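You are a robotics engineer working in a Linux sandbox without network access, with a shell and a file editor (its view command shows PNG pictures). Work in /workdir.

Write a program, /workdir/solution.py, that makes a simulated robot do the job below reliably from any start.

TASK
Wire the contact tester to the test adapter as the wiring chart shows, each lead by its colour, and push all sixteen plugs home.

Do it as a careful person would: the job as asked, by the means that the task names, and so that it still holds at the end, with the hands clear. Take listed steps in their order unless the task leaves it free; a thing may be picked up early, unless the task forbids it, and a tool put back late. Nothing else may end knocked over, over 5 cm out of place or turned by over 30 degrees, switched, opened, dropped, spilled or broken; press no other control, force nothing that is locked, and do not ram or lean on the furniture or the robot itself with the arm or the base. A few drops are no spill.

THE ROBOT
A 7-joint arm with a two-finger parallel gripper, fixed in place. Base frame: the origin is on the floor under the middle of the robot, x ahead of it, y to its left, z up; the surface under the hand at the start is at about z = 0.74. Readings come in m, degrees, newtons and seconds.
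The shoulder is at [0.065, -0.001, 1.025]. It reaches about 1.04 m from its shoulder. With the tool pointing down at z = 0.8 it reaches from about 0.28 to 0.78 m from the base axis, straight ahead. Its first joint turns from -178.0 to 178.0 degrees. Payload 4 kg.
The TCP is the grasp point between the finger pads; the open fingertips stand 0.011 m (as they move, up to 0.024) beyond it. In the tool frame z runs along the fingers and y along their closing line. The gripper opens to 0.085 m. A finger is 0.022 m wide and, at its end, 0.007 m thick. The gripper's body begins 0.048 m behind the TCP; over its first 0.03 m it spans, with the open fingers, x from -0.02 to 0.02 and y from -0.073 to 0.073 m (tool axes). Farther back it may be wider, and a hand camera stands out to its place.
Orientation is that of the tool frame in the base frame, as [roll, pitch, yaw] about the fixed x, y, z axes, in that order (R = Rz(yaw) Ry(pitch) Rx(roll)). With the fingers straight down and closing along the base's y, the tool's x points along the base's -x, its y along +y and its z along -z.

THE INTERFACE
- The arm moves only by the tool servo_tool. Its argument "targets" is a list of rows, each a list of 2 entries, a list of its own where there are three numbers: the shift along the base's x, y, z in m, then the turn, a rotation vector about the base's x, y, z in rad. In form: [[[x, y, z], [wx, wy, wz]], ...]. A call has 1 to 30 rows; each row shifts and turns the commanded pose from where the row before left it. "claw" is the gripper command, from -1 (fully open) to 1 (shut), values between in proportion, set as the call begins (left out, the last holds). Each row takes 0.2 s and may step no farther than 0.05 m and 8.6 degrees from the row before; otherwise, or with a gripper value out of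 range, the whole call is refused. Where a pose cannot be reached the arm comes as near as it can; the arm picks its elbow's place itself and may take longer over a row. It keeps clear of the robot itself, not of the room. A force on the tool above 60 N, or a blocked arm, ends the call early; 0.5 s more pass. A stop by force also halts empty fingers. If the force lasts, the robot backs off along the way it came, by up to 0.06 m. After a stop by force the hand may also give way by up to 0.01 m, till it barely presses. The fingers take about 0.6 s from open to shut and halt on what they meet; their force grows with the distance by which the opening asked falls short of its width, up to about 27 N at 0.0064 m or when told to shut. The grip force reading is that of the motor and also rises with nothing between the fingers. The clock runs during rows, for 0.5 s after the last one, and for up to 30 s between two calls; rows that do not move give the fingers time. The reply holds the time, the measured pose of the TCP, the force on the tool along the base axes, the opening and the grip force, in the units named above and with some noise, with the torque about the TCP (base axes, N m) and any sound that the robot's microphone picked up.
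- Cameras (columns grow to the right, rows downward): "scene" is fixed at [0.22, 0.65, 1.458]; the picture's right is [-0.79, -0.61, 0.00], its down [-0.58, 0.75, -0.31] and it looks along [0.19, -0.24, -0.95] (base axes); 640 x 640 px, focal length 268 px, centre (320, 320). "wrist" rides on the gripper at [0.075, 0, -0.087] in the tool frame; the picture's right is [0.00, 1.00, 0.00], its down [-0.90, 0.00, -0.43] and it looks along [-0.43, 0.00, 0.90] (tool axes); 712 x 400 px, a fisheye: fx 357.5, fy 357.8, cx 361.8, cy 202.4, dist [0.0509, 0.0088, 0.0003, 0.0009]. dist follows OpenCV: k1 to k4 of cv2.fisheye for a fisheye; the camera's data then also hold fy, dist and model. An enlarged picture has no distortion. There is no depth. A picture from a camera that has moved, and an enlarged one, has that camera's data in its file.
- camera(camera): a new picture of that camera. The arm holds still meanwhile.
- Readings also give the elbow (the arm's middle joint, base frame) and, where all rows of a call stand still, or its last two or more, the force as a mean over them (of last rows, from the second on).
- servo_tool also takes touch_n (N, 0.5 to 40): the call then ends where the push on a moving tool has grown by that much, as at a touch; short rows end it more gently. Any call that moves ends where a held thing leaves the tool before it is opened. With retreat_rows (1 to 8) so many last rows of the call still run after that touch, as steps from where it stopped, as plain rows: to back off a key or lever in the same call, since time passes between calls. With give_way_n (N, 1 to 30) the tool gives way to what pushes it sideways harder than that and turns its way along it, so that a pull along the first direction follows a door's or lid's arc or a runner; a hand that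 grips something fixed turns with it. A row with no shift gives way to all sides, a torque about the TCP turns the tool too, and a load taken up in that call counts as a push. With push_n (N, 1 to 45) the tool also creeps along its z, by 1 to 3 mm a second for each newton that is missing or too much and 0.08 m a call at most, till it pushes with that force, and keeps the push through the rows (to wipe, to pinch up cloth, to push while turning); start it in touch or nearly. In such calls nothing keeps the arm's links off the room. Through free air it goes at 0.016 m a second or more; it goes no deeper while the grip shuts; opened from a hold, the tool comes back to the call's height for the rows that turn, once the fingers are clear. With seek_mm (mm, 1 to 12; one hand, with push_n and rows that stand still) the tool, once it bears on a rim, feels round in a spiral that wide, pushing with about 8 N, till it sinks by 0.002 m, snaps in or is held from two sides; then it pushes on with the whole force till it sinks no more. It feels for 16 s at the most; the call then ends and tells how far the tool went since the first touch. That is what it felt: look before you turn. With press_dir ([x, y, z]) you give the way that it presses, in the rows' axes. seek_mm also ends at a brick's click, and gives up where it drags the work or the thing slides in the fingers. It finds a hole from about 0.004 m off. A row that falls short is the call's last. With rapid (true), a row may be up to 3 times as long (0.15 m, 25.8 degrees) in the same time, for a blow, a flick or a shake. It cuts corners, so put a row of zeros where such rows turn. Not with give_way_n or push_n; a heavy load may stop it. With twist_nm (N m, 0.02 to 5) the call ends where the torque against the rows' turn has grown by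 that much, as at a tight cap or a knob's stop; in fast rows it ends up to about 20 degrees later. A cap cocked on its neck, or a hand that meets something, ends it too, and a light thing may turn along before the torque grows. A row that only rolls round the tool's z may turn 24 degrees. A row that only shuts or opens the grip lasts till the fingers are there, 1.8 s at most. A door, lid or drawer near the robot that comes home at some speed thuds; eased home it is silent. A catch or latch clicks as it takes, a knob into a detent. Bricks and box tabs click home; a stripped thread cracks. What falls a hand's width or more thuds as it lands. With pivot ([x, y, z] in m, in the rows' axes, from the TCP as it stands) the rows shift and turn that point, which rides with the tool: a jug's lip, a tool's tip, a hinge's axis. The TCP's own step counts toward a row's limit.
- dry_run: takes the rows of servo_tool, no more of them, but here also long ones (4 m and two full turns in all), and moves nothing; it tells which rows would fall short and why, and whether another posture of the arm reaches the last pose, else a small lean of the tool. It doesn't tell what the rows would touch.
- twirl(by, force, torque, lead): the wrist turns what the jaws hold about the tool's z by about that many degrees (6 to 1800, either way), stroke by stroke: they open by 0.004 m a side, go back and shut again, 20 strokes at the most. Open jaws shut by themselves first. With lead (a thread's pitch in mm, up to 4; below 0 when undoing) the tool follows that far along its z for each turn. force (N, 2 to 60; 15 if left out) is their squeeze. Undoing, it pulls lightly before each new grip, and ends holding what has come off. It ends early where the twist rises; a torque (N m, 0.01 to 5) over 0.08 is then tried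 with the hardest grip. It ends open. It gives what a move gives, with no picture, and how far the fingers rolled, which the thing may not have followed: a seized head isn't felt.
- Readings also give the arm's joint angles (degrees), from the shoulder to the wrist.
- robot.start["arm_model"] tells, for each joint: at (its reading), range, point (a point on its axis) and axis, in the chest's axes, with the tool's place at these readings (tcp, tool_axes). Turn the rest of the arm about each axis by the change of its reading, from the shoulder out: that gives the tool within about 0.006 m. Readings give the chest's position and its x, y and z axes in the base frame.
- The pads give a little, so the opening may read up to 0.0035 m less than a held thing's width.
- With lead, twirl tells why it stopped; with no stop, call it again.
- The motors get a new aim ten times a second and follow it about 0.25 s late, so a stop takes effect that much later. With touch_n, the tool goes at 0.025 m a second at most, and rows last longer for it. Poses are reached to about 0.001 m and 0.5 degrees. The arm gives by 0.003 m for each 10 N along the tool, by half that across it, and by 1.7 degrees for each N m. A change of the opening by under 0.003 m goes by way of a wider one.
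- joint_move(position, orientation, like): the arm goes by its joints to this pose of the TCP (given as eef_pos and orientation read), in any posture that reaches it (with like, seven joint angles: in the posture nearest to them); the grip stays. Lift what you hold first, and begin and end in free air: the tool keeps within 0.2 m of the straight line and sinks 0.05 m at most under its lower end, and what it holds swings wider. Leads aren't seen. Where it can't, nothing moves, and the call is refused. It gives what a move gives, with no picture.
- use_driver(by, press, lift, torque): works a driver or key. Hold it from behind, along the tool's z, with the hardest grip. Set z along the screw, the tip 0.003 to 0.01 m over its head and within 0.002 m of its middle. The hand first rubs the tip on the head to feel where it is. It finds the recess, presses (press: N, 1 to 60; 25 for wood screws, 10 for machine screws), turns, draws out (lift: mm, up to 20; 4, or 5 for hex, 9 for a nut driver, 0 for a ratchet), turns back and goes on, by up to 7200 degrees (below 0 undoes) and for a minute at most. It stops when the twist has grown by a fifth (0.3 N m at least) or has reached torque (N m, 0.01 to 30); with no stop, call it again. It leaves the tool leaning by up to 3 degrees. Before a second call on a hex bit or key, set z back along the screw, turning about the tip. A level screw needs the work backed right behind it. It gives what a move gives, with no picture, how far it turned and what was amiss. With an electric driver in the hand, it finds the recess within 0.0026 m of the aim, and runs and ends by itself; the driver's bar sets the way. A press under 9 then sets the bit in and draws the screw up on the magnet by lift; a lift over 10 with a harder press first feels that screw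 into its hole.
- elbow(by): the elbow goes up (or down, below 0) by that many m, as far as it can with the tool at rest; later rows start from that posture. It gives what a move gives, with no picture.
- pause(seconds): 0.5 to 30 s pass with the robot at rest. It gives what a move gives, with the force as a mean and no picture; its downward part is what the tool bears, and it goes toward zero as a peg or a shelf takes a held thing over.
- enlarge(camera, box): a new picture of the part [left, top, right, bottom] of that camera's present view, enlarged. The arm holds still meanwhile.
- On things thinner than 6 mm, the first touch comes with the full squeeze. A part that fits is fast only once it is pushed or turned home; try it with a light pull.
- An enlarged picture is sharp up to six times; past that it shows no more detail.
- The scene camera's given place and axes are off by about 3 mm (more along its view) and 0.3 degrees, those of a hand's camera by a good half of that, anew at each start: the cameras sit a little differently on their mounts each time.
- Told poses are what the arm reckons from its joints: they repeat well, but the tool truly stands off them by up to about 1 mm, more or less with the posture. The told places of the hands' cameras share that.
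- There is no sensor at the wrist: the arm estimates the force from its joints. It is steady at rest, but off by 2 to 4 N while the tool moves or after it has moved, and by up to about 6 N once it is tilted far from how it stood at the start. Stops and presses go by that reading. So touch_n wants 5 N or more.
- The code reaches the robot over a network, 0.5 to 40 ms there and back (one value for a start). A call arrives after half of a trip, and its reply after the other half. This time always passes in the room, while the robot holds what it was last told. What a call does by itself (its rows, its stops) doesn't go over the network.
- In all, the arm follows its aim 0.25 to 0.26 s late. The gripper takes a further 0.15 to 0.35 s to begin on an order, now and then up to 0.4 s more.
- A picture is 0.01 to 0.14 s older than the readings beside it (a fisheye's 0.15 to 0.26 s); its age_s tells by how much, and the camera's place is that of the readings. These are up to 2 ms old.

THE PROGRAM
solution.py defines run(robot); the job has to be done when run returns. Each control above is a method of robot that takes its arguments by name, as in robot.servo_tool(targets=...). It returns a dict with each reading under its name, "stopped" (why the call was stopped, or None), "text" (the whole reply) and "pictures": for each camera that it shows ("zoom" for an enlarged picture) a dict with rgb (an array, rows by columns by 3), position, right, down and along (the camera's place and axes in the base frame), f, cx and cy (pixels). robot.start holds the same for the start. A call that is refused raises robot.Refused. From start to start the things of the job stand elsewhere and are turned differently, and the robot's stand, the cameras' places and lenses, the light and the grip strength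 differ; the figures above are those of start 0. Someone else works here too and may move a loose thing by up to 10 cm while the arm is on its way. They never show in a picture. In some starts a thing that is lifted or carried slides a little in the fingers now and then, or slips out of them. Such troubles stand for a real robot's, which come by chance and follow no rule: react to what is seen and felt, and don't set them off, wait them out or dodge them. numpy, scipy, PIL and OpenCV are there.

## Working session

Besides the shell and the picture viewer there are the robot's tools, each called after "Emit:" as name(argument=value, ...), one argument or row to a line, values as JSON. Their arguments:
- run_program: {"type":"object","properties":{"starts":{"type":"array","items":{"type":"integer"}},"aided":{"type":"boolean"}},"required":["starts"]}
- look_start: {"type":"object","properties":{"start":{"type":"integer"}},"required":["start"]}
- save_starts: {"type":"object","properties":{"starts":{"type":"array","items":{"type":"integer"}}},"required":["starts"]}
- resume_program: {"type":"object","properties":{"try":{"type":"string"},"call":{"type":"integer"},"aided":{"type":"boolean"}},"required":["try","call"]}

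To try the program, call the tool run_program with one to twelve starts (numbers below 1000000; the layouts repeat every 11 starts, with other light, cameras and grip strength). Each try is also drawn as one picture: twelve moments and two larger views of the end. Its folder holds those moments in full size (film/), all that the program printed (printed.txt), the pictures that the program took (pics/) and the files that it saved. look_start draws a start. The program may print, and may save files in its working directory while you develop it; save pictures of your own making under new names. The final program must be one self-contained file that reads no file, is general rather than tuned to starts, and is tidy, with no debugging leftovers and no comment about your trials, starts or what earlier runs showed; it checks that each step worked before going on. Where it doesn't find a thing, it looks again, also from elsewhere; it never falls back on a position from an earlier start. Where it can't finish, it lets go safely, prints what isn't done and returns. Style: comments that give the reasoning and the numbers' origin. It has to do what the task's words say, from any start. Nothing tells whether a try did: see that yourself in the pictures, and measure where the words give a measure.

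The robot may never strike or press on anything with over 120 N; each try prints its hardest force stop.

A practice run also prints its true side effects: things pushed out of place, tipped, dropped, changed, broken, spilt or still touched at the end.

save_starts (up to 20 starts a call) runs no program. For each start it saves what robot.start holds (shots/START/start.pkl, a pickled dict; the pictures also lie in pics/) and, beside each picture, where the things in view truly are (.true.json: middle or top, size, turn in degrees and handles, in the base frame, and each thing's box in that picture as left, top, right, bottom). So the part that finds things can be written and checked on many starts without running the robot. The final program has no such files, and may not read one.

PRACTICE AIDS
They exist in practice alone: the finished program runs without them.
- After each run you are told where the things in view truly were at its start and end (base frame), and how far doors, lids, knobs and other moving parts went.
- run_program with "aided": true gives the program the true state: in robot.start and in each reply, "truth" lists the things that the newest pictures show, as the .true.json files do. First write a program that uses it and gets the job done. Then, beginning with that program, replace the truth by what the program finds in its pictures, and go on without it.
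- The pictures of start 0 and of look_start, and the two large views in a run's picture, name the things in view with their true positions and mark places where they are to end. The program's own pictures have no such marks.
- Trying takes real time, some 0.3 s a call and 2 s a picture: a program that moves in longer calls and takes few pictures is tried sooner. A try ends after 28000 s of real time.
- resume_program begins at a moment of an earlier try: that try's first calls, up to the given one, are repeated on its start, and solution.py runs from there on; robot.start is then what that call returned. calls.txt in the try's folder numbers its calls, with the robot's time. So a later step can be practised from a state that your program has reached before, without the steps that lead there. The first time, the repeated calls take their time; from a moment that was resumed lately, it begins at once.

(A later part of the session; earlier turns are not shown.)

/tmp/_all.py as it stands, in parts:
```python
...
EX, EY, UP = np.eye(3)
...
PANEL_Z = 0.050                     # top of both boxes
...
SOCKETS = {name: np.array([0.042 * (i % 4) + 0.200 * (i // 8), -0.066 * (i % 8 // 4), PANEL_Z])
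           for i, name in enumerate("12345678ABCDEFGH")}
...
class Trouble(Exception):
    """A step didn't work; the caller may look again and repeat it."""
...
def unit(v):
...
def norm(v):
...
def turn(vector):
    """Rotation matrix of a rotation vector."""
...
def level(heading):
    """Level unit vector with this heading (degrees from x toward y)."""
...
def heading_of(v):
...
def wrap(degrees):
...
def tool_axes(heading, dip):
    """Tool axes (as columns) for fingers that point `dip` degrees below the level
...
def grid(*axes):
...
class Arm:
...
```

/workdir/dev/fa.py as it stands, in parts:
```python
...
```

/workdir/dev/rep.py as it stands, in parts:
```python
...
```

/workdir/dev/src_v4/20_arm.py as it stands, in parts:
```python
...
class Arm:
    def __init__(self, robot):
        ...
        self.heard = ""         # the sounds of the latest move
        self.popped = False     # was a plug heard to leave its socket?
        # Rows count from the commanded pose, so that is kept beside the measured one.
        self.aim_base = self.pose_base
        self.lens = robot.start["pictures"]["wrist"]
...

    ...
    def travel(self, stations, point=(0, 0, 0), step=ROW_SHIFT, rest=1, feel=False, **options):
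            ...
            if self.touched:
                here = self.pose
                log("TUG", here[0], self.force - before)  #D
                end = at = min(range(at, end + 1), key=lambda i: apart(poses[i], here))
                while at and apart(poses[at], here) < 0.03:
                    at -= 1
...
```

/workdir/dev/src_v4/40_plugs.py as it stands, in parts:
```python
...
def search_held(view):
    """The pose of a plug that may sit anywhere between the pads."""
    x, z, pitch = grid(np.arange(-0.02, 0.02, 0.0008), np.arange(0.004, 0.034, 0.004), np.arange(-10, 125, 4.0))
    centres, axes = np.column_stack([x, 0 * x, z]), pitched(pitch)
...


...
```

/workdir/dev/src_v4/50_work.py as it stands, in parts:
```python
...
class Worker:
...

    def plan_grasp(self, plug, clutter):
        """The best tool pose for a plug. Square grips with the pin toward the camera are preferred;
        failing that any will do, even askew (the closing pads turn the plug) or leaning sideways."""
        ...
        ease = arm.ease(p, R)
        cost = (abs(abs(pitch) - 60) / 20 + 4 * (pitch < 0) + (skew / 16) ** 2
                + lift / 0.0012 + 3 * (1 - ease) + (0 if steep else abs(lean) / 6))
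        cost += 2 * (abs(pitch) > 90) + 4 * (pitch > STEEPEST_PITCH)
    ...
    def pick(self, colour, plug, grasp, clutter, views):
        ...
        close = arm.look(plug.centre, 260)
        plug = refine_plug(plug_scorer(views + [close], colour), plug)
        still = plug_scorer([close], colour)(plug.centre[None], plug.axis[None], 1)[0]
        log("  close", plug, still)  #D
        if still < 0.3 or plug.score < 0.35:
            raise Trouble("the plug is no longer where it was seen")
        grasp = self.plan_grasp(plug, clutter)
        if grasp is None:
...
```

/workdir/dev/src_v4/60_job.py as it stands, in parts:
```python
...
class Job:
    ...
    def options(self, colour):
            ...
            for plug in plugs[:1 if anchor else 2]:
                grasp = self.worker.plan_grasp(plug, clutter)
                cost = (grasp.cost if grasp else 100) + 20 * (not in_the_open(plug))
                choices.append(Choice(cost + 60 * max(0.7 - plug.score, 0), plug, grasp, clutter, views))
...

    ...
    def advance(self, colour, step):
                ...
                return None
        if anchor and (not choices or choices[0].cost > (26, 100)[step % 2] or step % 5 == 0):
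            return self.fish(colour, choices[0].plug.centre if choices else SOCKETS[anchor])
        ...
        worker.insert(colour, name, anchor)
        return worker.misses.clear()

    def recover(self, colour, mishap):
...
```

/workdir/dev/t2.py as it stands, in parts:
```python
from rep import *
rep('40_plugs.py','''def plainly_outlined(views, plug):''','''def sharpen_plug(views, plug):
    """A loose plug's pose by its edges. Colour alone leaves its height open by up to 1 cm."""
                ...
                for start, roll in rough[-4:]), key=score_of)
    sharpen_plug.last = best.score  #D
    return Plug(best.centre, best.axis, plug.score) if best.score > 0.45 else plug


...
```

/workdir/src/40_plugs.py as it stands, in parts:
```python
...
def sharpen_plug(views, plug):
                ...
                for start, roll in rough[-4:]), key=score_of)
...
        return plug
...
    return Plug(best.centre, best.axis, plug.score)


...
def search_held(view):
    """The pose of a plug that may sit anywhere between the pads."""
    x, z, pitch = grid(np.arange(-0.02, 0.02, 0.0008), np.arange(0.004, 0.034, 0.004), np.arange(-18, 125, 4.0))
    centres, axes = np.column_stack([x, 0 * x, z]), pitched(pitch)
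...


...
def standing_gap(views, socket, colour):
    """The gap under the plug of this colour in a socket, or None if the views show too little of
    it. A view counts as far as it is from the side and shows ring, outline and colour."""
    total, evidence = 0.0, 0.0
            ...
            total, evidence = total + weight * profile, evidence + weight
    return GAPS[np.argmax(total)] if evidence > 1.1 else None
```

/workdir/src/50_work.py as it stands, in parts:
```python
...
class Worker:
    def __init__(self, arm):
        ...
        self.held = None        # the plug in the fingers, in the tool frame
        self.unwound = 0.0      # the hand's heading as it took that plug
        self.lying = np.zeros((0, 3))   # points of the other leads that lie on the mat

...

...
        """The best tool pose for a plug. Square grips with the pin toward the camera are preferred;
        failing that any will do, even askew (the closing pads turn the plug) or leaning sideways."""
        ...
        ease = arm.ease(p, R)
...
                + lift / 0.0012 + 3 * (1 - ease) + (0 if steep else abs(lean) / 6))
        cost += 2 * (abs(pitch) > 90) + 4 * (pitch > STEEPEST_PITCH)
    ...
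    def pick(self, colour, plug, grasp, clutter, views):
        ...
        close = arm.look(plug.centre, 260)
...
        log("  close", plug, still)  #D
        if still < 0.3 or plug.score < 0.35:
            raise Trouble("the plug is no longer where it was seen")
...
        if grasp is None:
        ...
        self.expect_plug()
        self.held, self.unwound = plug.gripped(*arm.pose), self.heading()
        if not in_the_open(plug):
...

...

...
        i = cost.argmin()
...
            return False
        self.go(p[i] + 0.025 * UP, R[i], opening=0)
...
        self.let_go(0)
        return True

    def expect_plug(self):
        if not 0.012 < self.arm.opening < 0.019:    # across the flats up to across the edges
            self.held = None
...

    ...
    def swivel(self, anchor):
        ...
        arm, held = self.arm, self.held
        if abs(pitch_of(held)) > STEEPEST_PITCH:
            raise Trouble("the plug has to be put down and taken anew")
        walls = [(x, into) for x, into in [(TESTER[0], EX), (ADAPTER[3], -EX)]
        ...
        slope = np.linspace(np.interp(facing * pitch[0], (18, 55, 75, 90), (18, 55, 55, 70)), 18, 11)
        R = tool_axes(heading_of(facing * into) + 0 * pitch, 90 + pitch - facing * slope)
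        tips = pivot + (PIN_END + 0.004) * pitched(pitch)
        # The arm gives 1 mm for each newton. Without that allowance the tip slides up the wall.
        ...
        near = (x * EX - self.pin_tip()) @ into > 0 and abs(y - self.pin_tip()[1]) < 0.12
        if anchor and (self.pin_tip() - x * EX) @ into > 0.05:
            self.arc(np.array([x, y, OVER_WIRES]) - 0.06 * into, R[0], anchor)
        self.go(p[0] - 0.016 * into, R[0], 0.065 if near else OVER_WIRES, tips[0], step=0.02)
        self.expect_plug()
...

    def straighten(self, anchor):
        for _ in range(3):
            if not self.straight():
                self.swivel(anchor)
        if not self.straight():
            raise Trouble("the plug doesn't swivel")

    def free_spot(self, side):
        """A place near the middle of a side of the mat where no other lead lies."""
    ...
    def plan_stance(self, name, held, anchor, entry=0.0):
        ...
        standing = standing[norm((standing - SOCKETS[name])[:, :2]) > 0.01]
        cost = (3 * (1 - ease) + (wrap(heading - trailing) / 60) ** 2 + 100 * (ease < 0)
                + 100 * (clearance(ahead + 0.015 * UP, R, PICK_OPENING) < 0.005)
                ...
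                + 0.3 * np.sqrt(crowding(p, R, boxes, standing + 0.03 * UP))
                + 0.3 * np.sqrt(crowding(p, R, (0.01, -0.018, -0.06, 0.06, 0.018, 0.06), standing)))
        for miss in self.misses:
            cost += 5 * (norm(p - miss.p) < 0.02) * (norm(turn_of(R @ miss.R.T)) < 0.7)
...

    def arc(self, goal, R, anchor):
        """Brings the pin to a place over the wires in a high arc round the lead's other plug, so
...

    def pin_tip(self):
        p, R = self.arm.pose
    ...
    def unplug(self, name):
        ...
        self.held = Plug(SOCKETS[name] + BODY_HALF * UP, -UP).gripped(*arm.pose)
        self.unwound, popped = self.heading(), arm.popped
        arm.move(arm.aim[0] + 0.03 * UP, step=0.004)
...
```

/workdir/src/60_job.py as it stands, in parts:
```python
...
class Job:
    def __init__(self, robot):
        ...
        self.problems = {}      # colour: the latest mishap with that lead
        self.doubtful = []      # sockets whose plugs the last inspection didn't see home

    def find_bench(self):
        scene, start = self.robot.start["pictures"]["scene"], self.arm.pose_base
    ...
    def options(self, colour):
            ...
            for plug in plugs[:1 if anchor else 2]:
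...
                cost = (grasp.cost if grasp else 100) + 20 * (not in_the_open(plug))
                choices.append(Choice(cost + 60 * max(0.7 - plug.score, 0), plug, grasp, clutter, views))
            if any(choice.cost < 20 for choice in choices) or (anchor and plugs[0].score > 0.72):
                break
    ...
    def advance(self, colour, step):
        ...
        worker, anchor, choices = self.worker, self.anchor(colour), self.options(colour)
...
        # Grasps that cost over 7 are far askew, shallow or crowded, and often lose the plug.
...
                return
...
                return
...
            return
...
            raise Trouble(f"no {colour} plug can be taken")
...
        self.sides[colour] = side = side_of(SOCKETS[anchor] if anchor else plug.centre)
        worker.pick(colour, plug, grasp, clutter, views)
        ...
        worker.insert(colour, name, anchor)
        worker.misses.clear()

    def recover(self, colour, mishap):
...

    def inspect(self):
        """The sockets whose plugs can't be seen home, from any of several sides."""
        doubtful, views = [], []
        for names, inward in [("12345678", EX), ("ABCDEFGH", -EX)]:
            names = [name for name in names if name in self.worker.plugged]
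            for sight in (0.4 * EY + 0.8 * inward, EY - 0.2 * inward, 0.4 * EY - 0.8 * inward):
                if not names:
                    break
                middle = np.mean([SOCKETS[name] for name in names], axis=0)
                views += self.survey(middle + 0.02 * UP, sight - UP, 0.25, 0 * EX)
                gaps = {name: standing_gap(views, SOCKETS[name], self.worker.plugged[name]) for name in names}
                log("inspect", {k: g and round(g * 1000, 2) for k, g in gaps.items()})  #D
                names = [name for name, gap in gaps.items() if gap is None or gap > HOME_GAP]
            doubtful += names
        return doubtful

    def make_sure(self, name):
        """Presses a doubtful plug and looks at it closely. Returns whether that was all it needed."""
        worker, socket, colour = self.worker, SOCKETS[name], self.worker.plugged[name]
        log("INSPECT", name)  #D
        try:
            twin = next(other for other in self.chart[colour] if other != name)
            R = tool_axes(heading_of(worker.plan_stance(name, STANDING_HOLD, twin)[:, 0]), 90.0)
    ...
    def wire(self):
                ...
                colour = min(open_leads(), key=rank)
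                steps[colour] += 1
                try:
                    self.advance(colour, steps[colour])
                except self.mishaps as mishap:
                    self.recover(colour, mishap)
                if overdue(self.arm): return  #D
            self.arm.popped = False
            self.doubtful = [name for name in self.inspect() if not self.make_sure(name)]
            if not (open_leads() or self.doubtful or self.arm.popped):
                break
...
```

View /workdir/pics/a.png

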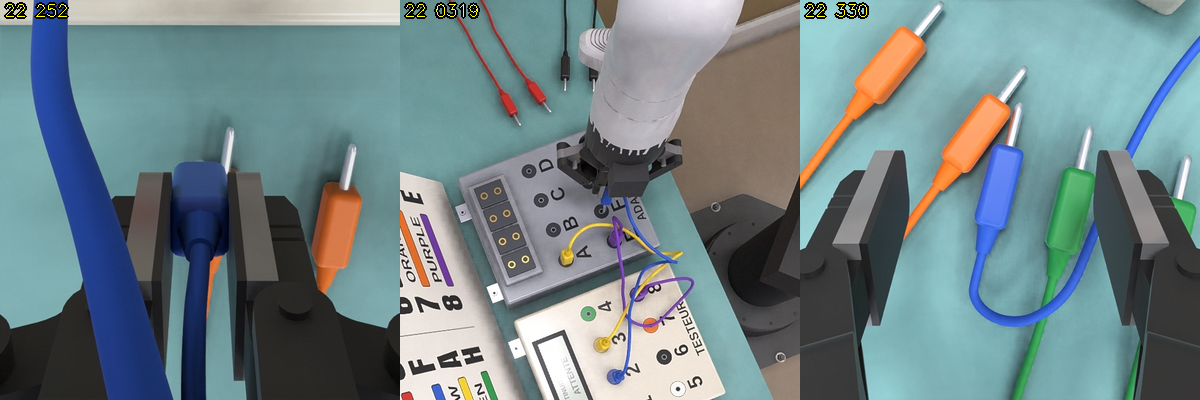

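```bash
cd /workdir/dev; python3 - <<'E'
from rep import *
# --- sharpen
rep('40_plugs.py','''    sharpen_plug.last = best.score  #D
    return Plug(best.centre, best.axis, plug.score) if best.score > 0.45 else plug
''','''    log("  sharp", plug, best)  #D
    if best.score < 0.45:
        return plug
    if abs(best.centre[2] - BODY_SIDE) < 0.002 and abs(best.axis[2]) < 0.14:    # twice the fit's error
        return Plug(np.append(best.centre[:2], BODY_SIDE), level(heading_of(best.axis)), plug.score)
    return Plug(best.centre, best.axis, plug.score)
''')
rep('40_plugs.py','np.arange(-10, 125, 4.0))','np.arange(-18, 125, 4.0))')
rep('50_work.py','''        plug = refine_plug(plug_scorer(views + [close], colour), plug)
        still = plug_scorer([close], colour)(plug.centre[None], plug.axis[None], 1)[0]
''','''        rough = refine_plug(plug_scorer(views + [close], colour), plug)
        plug = sharpen_plug(views + [close], rough)
        still = plug_scorer([close], colour)(np.array([rough.centre, plug.centre]),
                                             np.array([rough.axis, plug.axis]), 1).max()
''')
# --- steep hand for anchored twins
rep('50_work.py','''    def plan_grasp(self, plug, clutter):
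''','''    def plan_grasp(self, colour, plug, clutter):
''')
rep('50_work.py','''        cost = (abs(abs(pitch) - 60) / 20 + 4 * (pitch < 0) + (skew / 16) ** 2
''','''        # A flat hand leaves less to swivel, but presses on a wire that arches up to a socket.
        liked = 86 if colour in self.plugged.values() else 60
        cost = (abs(abs(pitch) - liked) / 20 + 4 * (pitch < 0) + (skew / 16) ** 2
''')
rep('50_work.py','grasp = self.plan_grasp(plug, clutter)','grasp = self.plan_grasp(colour, plug, clutter)')
rep('60_job.py','''                grasp = self.worker.plan_grasp(plug, clutter)
''','''                plug = sharpen_plug(views, plug) if anchor or plug.axis[2] else plug
                grasp = self.worker.plan_grasp(colour, plug, clutter)
''')
# --- sweep
rep('50_work.py','''    def expect_plug(self):
''','''    def sweep(self, plug, clutter):
        """Draws a plug that lies too far off for a grip toward the middle of its side of the mat,
        with the shut fingertips behind it. Returns whether it did."""
        arm, way = self.arm, unit(np.cross(UP, plug.axis))
        way *= np.sign(way @ (side_of(plug.centre) - plug.centre))
        heading, lean, along, behind = grid(np.arange(0, 360, 15.0), np.arange(-10, 51, 5),
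                                            [0, -0.008, -0.016], [0.016, 0.019, 0.022, 0.026])
        hinge = np.cross(unit((plug.centre - arm.shoulder) * [1, 1, 0]), UP)
        R = turn(np.radians(lean)[:, None] * hinge) @ tool_axes(heading, 90 + 0 * heading)
        p = plug.at(along[:, None]) - behind[:, None] * way - fingertip(0) * R[..., 2]
        # The fingertips' lowest corner passes 2 mm over the mat.
        p[:, 2] = 0.002 + abs(R[:, 2, :2]) @ (0.011, 0.007) - fingertip(0) * R[:, 2, 2]
        near = clutter.plugs[norm(clutter.plugs - plug.centre) < 0.1]
        cost = (abs(lean) / 20 + abs(along + 0.004) / 0.01 + behind / 0.01
                + np.minimum(crowding(p, R, hand_boxes(0), near), 30) * 0.7
                + 100 * (np.minimum(arm.ease(p + 0.03 * UP, R), arm.ease(p + 0.07 * way, R)) < 0.05)
                + 100 * (arm.ease(p, R) < 0.05) + 100 * crowding(p, R, hand_boxes(0), self.standing())
                + 100 * (np.minimum(clearance(p, R, 0), clearance(p + 0.07 * way, R, 0)) < 0.001))
        i = cost.argmin()
        log("SWEEP", way, heading[i], lean[i], along[i], behind[i], cost[i])  #D
        if cost[i] >= 100 or not in_the_open(plug):
            return False
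        self.go(p[i] + 0.025 * UP, R[i], opening=0)
        if arm.move(p[i], step=0.003, touch_n=6):
            arm.move(arm.pose[0] + 0.0005 * UP)
        arm.move(arm.aim[0] + 0.07 * way, step=0.005)
        self.let_go(0)
        return True

    def expect_plug(self):
''')
between('60_job.py','''        # Grasps that cost over 7 are far askew''','''        if anchor and (not choices or''','''        best = choices[0] if choices else None
        # Grasps that cost over 7 are far askew, shallow or crowded, and often lose the plug.
        if best and step % 3 and (best.grasp is None or best.grasp.cost > 7):
            if worker.roll_clear(best.plug, best.clutter):
                return
        if best and not anchor and (best.grasp is None or step % 4 == 0):
            if worker.sweep(best.plug, best.clutter):
                return
''')
between('60_job.py','''        if anchor and (not choices or''','''        self.sides[colour] = side = ''','''        if anchor and (not best or best.cost > (26, 100)[step % 2] or step % 5 == 0):
            self.fish(colour, best.plug.centre if best else SOCKETS[anchor])
            return
        if not best or best.grasp is None:
            raise Trouble(f"no {colour} plug can be taken")
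        _, plug, grasp, clutter, views = best
''')
rep('60_job.py','        return worker.misses.clear()\n','        worker.misses.clear()\n')
E
cat > t3.py <<'E'
from fa import *
import lib,time
lib.log=print
job,w,arm=fake('023_start27')
V=views('023_start27',set(range(108,131)))
for ns in ([k for k in V if k<=114][-2:],[k for k in V if k<=130][-2:]):
    vs=[V[k] for k in ns]; cl=Clutter(vs)
    for pl in find_plugs(vs,'yellow')[:2]:
        t=time.time(); sharpen_plug(vs,pl); print(time.time()-t)
        w.go=lambda *a,**k:print('go',a[0],a[1][:,2]); arm.move=lambda *a,**k:None; w.let_go=lambda *a:None
        print(pl,w.sweep(pl,cl))
E
python3 t3.py
```

```text
  sharp Plug([437.7 180.8   6.5] h180 up0 s0.94) Plug([437.7 181.3   5.6] h-180 up-2 s0.75)
0.2756314277648926
SWEEP [-0. -1.  0.] 90.0 30 0.0 0.022 104.1
Plug([437.7 180.8   6.5] h180 up0 s0.94) False
  sharp Plug([438.3 218.7   6.5] h-175 up0 s0.73) Plug([437.9 218.2   8. ] h176 up-14 s0.59)
0.3257162570953369
SWEEP [ 0.0842 -0.9965  0.    ] 75.0 35 0.0 0.022 112.05
Plug([438.3 218.7   6.5] h-175 up0 s0.73) False
  sharp Plug([438.5 180.4   6.5] h-180 up0 s0.91) Plug([439.2 179.2  10.2] h-178 up2 s0.75)
0.2797558307647705
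SWEEP [ 0.0023 -1.      0.    ] 75.0 30 -0.008 0.022 105.5
Plug([438.5 180.4   6.5] h-180 up0 s0.91) False
  sharp Plug([438.1 220.3   6.5] h-180 up0 s0.91) Plug([439.3 217.2  13.9] h180 up-3 s0.75)
0.3276326656341553
SWEEP [ 0.0018 -1.      0.    ] 90.0 35 0.0 0.019 108.95
Plug([438.1 220.3   6.5] h-180 up0 s0.91) False
```

```bash
cd /workdir/dev; python3 - <<'E'
from rep import *
rep('60_job.py','if anchor or plug.axis[2] else plug','if plug.axis[2] else plug')
E
cat > t4.py <<'E'
from fa import *
job,w,arm=fake('023_start27')
print(arm.shoulder,arm.upper,arm.fore,arm.hand)
c=np.array([.438,.202,0])
hinge = np.cross(unit((c - arm.shoulder) * [1, 1, 0]), UP)
for lean in (25,30,35,40,45,50,55):
  for h in (60.,75.,90.):
    R=turn(np.radians(lean)*hinge)@tool_axes(h,90.)
    p=c-fingertip(0)*R[:,2]; p[2]=0.002+abs(R[2,:2])@(0.011,0.007)-fingertip(0)*R[2,2]
    print(lean,h,'ease %.2f %.2f %.2f'%(arm.ease(p,R),arm.ease(p+.03*UP,R),arm.ease(p-.07*EY,R)),'clear %.4f'%clearance(p,R,0),arm.posture(p,R)[0].round(3),arm.posture(p,R)[1][4:].round(0),arm.posture(p-.07*EY,R)[1][4:].round(0))
E
python3 t4.py
```

```text
[ 0.0691 -0.592   0.2844] 0.4207314939483376 0.31442227974493153 0.3095005492725336
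25 60.0 ease -0.24 -0.27 0.96 clear -0.0327 0.735 [ 0. 66. -5.] [-2. 39. -2.]
25 75.0 ease -0.24 -0.27 0.96 clear -0.0330 0.735 [ 0. 66. 10.] [-2. 39. 13.]
25 90.0 ease -0.24 -0.27 0.96 clear -0.0358 0.735 [-0. 66. 25.] [-2. 39. 28.]
30 60.0 ease 0.28 0.26 0.32 clear -0.0321 0.709 [-0. 43. -5.] [-3. 28. -0.]
30 75.0 ease 0.28 0.26 0.32 clear -0.0341 0.709 [-0. 43. 10.] [-3. 28. 15.]
30 90.0 ease 0.28 0.26 0.32 clear -0.0385 0.709 [-0. 43. 25.] [-3. 28. 30.]
35 60.0 ease 0.43 0.58 -0.28 clear -0.0323 0.684 [-0. 30. -5.] [-5. 17.  2.]
35 75.0 ease 0.44 0.58 -0.28 clear -0.0324 0.684 [-0. 30. 10.] [-5. 17. 17.]
35 90.0 ease 0.44 0.59 -0.28 clear -0.0373 0.684 [-0. 30. 25.] [-5. 17. 32.]
40 60.0 ease -0.22 -0.08 -0.86 clear -0.0349 0.662 [-0. 18. -5.] [-16.   7.  13.]
40 75.0 ease -0.22 -0.07 -0.86 clear -0.0352 0.662 [-0. 18. 10.] [-16.   7.  28.]
40 90.0 ease -0.21 -0.07 -0.85 clear -0.0349 0.662 [ 0. 18. 25.] [-16.   7.  43.]
45 60.0 ease -0.82 -0.69 -1.49 clear -0.0328 0.641 [-0.  7. -5.] [-152.    4.  149.]
45 75.0 ease -0.82 -0.68 -1.49 clear -0.0360 0.641 [-0.  7. 10.] [-152.    4.  164.]
45 90.0 ease -0.82 -0.68 -1.47 clear -0.0332 0.641 [-0.  7. 25.] [-152.    4.  179.]
50 60.0 ease -2.60 -2.60 -2.22 clear -0.0310 0.623 [-180.    3.  175.] [-170.   14.  168.]
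50 75.0 ease -2.60 -2.60 -2.22 clear -0.0333 0.623 [-180.    3. -170.] [-170.   14. -177.]
50 90.0 ease -2.60 -2.60 -2.22 clear -0.0321 0.623 [ 180.    3. -155.] [-170.   14. -162.]
55 60.0 ease -2.60 -2.60 -2.35 clear -0.0313 0.608 [-180.   13.  175.] [-174.   24.  171.]
55 75.0 ease -2.60 -2.60 -2.35 clear -0.0313 0.608 [-180.   13. -170.] [-174.   24. -174.]
55 90.0 ease -2.60 -2.60 -2.35 clear -0.0316 0.608 [-180.   13. -155.] [-174.   24. -159.]
```

```bash
cd /workdir/dev; python3 - <<'E'
from rep import *
between('50_work.py','''        heading, lean, along, behind = grid(''','''        self.go(p[i] + 0.025 * UP, R[i], opening=0)
        if arm.move(p[i], step=0.003''','''        heading, lean, bearing, along, behind = grid(
            np.arange(0, 360, 15.0), np.arange(0, 46, 5), np.arange(-30, 31, 10),
            [0, -0.008, -0.016], [0.016, 0.019, 0.022, 0.026])
        hinge = level(heading_of(plug.centre - arm.shoulder) + bearing - 90)
        R = turn(np.radians(lean)[:, None] * hinge) @ tool_axes(heading, 90 + 0 * heading)
        p = plug.at(along[:, None]) - behind[:, None] * way - fingertip(0) * R[..., 2]
        # The fingertips' lowest corner passes 2 mm over the mat.
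        p[:, 2] = 0.002 + abs(R[:, 2, :2]) @ (0.011, 0.007) - fingertip(0) * R[:, 2, 2]
        cost = lean / 20 + abs(bearing) / 30 + abs(along + 0.004) / 0.01 + behind / 0.01
        ok = np.arange(len(p))
        for shift in (0 * UP, 0.03 * UP, 0.06 * UP, 0.06 * way):
            ok = ok[arm.ease(p[ok] + shift, R[ok]) > 0.05]
            ok = ok[clearance(p[ok] + shift, R[ok], 0) > 0.001]
        ok = ok[crowding(p[ok], R[ok], hand_boxes(0), self.standing()) == 0]
        if not len(ok) or not in_the_open(plug):
            return False
        near = clutter.plugs[norm(clutter.plugs - plug.centre) < 0.1]
        cost[ok] += np.minimum(crowding(p[ok], R[ok], hand_boxes(0), near), 30) * 0.7
        i = ok[cost[ok].argmin()]
        log("SWEEP", way, heading[i], lean[i], bearing[i], along[i], behind[i], cost[i], len(ok))  #D
''')
rep('50_work.py','arm.aim[0] + 0.07 * way','arm.aim[0] + 0.06 * way')
E
time python3 t3.py | grep -v sharp
```

```text
0.2873697280883789
SWEEP [-0. -1.  0.] 75.0 40 30 -0.016 0.022 7.800000000000001 257
go [0.4549 0.1877 0.0533] [-0.0504  0.6408 -0.766 ]
Plug([437.7 180.8   6.5] h180 up0 s0.94) True
0.30075931549072266
SWEEP [ 0.0842 -0.9965  0.    ] 330.0 45 30 -0.016 0.016 24.25 1
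go [0.4545 0.2193 0.0523] [-0.068   0.7038 -0.7071]
Plug([438.3 218.7   6.5] h-175 up0 s0.73) True
0.2719688415527344
SWEEP [ 0.0023 -1.      0.    ] 75.0 40 30 -0.016 0.022 7.1000000000000005 268
go [0.4556 0.1873 0.0533] [-0.0498  0.6409 -0.766 ]
Plug([438.5 180.4   6.5] h-180 up0 s0.91) True
0.3442420959472656
SWEEP [ 0.0018 -1.      0.    ] 0.0 40 20 -0.016 0.019 21.866666666666664 2
go [0.4529 0.2241 0.0502] [ 0.0496  0.6409 -0.766 ]
Plug([438.1 220.3   6.5] h-180 up0 s0.91) True
real	0m3.122s
user	0m3.059s
sys	0m0.297s
```

```bash
cd /workdir/dev; python3 - <<'E'
from rep import *
rep('50_work.py','''        way *= np.sign(way @ (side_of(plug.centre) - plug.centre))
''','''        gain = way @ (side_of(plug.centre) - plug.centre)
        if abs(gain) < 0.06 or not in_the_open(plug):
            return False
        way *= np.sign(gain)
''')
rep('50_work.py','        if not len(ok) or not in_the_open(plug):\n','        if not len(ok):\n')
rep('60_job.py','''                cost = (grasp.cost if grasp else 100) + 20 * (not in_the_open(plug))
                choices.append(Choice(cost + 60 * max(0.7 - plug.score, 0), plug, grasp, clutter, views))
''','''                cost = grasp.cost if grasp else 100 + norm(plug.centre - self.arm.shoulder)
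                cost += 20 * (not in_the_open(plug)) + 60 * max(0.7 - plug.score, 0)
                choices.append(Choice(cost, plug, grasp, clutter, views))
''')
rep('60_job.py','''            if worker.sweep(best.plug, best.clutter):
''','''            if any(worker.sweep(choice.plug, choice.clutter) for choice in choices):
''')
# --- roll only when high
between('50_work.py','    def arc(self','    def pin_tip(self)','''    def arc(self, p, R, anchor):
        """Goes to a pose over the wires in a high arc round the lead's other plug, so that no slack
        trails through the standing plugs. The hand rolls at the top, where the wire hangs below it
        and can't get over a knuckle or the camera."""
        arm, tail = self.arm, self.held.at(TAIL_END)
        q, Q = arm.aim
        start = q + Q @ tail
        places = np.linspace(start, p + R @ tail, 7)[[0, 0, 1, 2, 3, 4, 5]]
        away = norm((places - SOCKETS[anchor])[:, :2])
        rise = np.sqrt(np.maximum(LEAD_REACH ** 2 - away ** 2, 0.1 ** 2))
        places[:, 2] = PANEL_Z + BODY_HALF - TAIL_END + rise
        places[:2, 2] = np.maximum((0.1, 0.17), start[2])
        top = 2 + rise[2:].argmax()
        stations = ([arm.within_reach(place, tail, Q) for place in places[:top + 1]]
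                    + [arm.within_reach(place, tail, R) for place in places[top:]])
        try:
            arm.travel(stations + [(p, R)], tail, step=0.02, feel=True)
        except Snag:    # the straight way needs less slack
            self.go(p, R, point=self.held.at(PIN_END), step=0.02)

    def carry(self, name, anchor):
        """Brings the pin over a socket."""
        R, tip = self.plan_stance(name, self.held, anchor), self.held.at(PIN_END)
        p = SOCKETS[name] + (OVER_WIRES - PANEL_Z) * UP - R @ tip
        if anchor:
            self.arc(p, R, anchor)
        else:
            self.go(p, R, point=tip, step=0.02)
        self.expect_plug()

''')
rep('50_work.py','''        if anchor and (self.pin_tip() - x * EX) @ into > 0.05:
            self.arc(np.array([x, y, OVER_WIRES]) - 0.06 * into, R[0], anchor)
''','''        if anchor and ((self.pin_tip() - x * EX) @ into > 0.05 or abs(wrap(heading - self.heading())) > 60):
            self.arc(p[0] + (OVER_WIRES - 0.03) * UP - 0.05 * into, R[0], anchor)
''')
rep('50_work.py','''        R = tool_axes(heading_of(facing * into) + 0 * pitch, 90 + pitch - facing * slope)
''','''        heading = heading_of(facing * into)
        R = tool_axes(heading + 0 * pitch, 90 + pitch - facing * slope)
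''')
rep('50_work.py','''        self.unwound = 0.0      # the hand's heading as it took that plug
''','''        self.swivels = 0        # since it was taken
''')
rep('50_work.py','self.held, self.unwound = plug.gripped(*arm.pose), self.heading()','self.held, self.swivels = plug.gripped(*arm.pose), 0')
rep('50_work.py','self.unwound, popped = self.heading(), arm.popped','self.swivels, popped = 0, arm.popped')
rep('50_work.py','''        if abs(pitch_of(held)) > STEEPEST_PITCH:
''','''        self.swivels += 1
        if abs(pitch_of(held)) > STEEPEST_PITCH or self.swivels > 3:
''')
between('50_work.py','    def straighten(self','    def free_spot','''    def straighten(self, anchor):
        while not self.straight():
            self.swivel(anchor)

''')
rep('50_work.py','''                + 0.3 * np.sqrt(crowding(p, R, (0.01, -0.018, -0.06, 0.06, 0.018, 0.06), standing)))
''','''                + 0.6 * np.sqrt(crowding(p, R, sight, np.vstack([standing, standing + 0.03 * UP]))))
''')
rep('50_work.py','''        cost = (3 * (1 - ease) + (wrap(heading - trailing) / 60) ** 2''','''        sight = (0.01, -0.012, -0.06, 0.06, 0.012, 0.06)
        cost = (3 * (1 - ease) + (wrap(heading - trailing) / 60) ** 2''')
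# --- tugs
rep('20_arm.py','''        self.popped = False     # was a plug heard to leave its socket?
''','''        self.popped = False     # was a plug heard to leave its socket?
        self.tugs = 0           # how often a wire has held the hand back
''')
rep('20_arm.py','''                here = self.pose
                log("TUG", here[0], self.force - before)  #D
''','''                here = self.pose
                self.tugs += 1
                log("TUG", here[0], self.force - before); shot(self); self.look(here[0] + 0.02 * here[1][:, 2])  #D
''')
rep('60_job.py','''        self.doubtful = []      # sockets whose plugs the last inspection didn't see home
''','''        self.doubtful = []      # sockets whose plugs the last inspection didn't see home
        self.strained = set()   # sockets whose wire was tugged since their plug went in
''')
rep('60_job.py','''                steps[colour] += 1
                try:
                    self.advance(colour, steps[colour])
                except self.mishaps as mishap:
                    self.recover(colour, mishap)
''','''                steps[colour] += 1
                anchor, tugs = self.anchor(colour), self.arm.tugs
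                try:
                    self.advance(colour, steps[colour])
                except self.mishaps as mishap:
                    self.recover(colour, mishap)
                if anchor and self.arm.tugs > tugs:
                    self.strained.add(anchor)
''')
between('60_job.py','    def inspect(self):','    def make_sure','''    def inspect(self):
        """The sockets whose plugs can't be seen home, from any of several sides. From this far a gap
        is good to about 0.5 mm, so a reading over that calls for more views."""
        plugged, views, gaps = self.worker.plugged, [], {}
        for names, inward in [("12345678", EX), ("ABCDEFGH", -EX)]:
            names = [name for name in names if name in plugged]
            for sight in (0.4 * EY + 0.8 * inward, EY - 0.2 * inward, 0.4 * EY - 0.8 * inward):
                if not names:
                    break
                middle = np.mean([SOCKETS[name] for name in names], axis=0)
                views += self.survey(middle + 0.02 * UP, sight - UP, 0.25, 0 * EX)
                gaps.update({name: standing_gap(views, SOCKETS[name], plugged[name]) for name in names})
                log("inspect", {k: round(gaps[k] * 1000, 2) for k in names})  #D
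                names = [name for name in names if gaps[name] > 0.0006]
        return [name for name, gap in gaps.items() if gap > 0.0009 or name in self.strained]

''')
rep('60_job.py','''        log("INSPECT", name)  #D
''','''        log("INSPECT", name)  #D
        self.strained.discard(name)
''')
rep('40_plugs.py','''or None if the views show too little of
    it. A view''','''or infinity if the views show too little
    of it. A view''')
rep('40_plugs.py','if evidence > 1.1 else None','if evidence > 1.1 else np.inf')
E
cd ..; grep -n "unwound" src/*; dev/mk.sh dev/e0.py; cd dev; cat > t5.py <<'E'
from fa import *
import lib
lib.log=lambda *a:out.append('%s:%d'%(a[1],a[2]))
order=[('purple','E','8'),('yellow','A','3'),('blue','2','F'),('green','4','H'),('black','G','6'),('white','5','B'),('orange','7','D'),('red','C','1')]
for s in (22,25,27,28,31):
    job,w,arm=fake('023_start%d'%s); out=[]
    h=Plug(np.array([-.009,0,.028]),pitched(13.))
    for c,a,b in order:
        w.plan_stance(a,h,None); w.plugged[a]=c; w.plan_stance(b,h,a); w.plugged[b]=c
    print(s,*out)
E
python3 t5.py; grep -h stance ../runs/023_start31/log.txt | awk '{printf "%s:%d ",$4,$5}'
```

```text
22 E:-175 8:-180 A:-180 3:-180 2:35 F:-20 4:20 H:-20 G:145 6:-180 5:35 B:20 7:35 D:15 C:145 1:-180
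25 E:170 8:-180 A:-180 3:-180 2:35 F:-10 4:20 H:-20 G:145 6:-180 5:35 B:20 7:35 D:15 C:145 1:-180
27 E:-165 8:-180 A:-180 3:-180 2:-35 F:-20 4:20 H:-20 G:-145 6:-180 5:-35 B:-10 7:-35 D:-35 C:-145 1:-180
28 E:-165 8:-180 A:-180 3:-180 2:-35 F:-20 4:-20 H:-20 G:145 6:-180 5:-35 B:-20 7:-35 D:-55 C:-145 1:-180
31 E:170 8:175 A:-180 3:-180 2:35 F:-20 4:20 H:-20 G:145 6:-180 5:35 B:20 7:35 D:15 C:145 1:-180
E:165 8:170 A:175 3:-180 2:0 F:-15 4:25 H:-20 G:160 6:140 5:15 B:20 7:15 D:15 C:135 1:170 2:135 5:-165 
```

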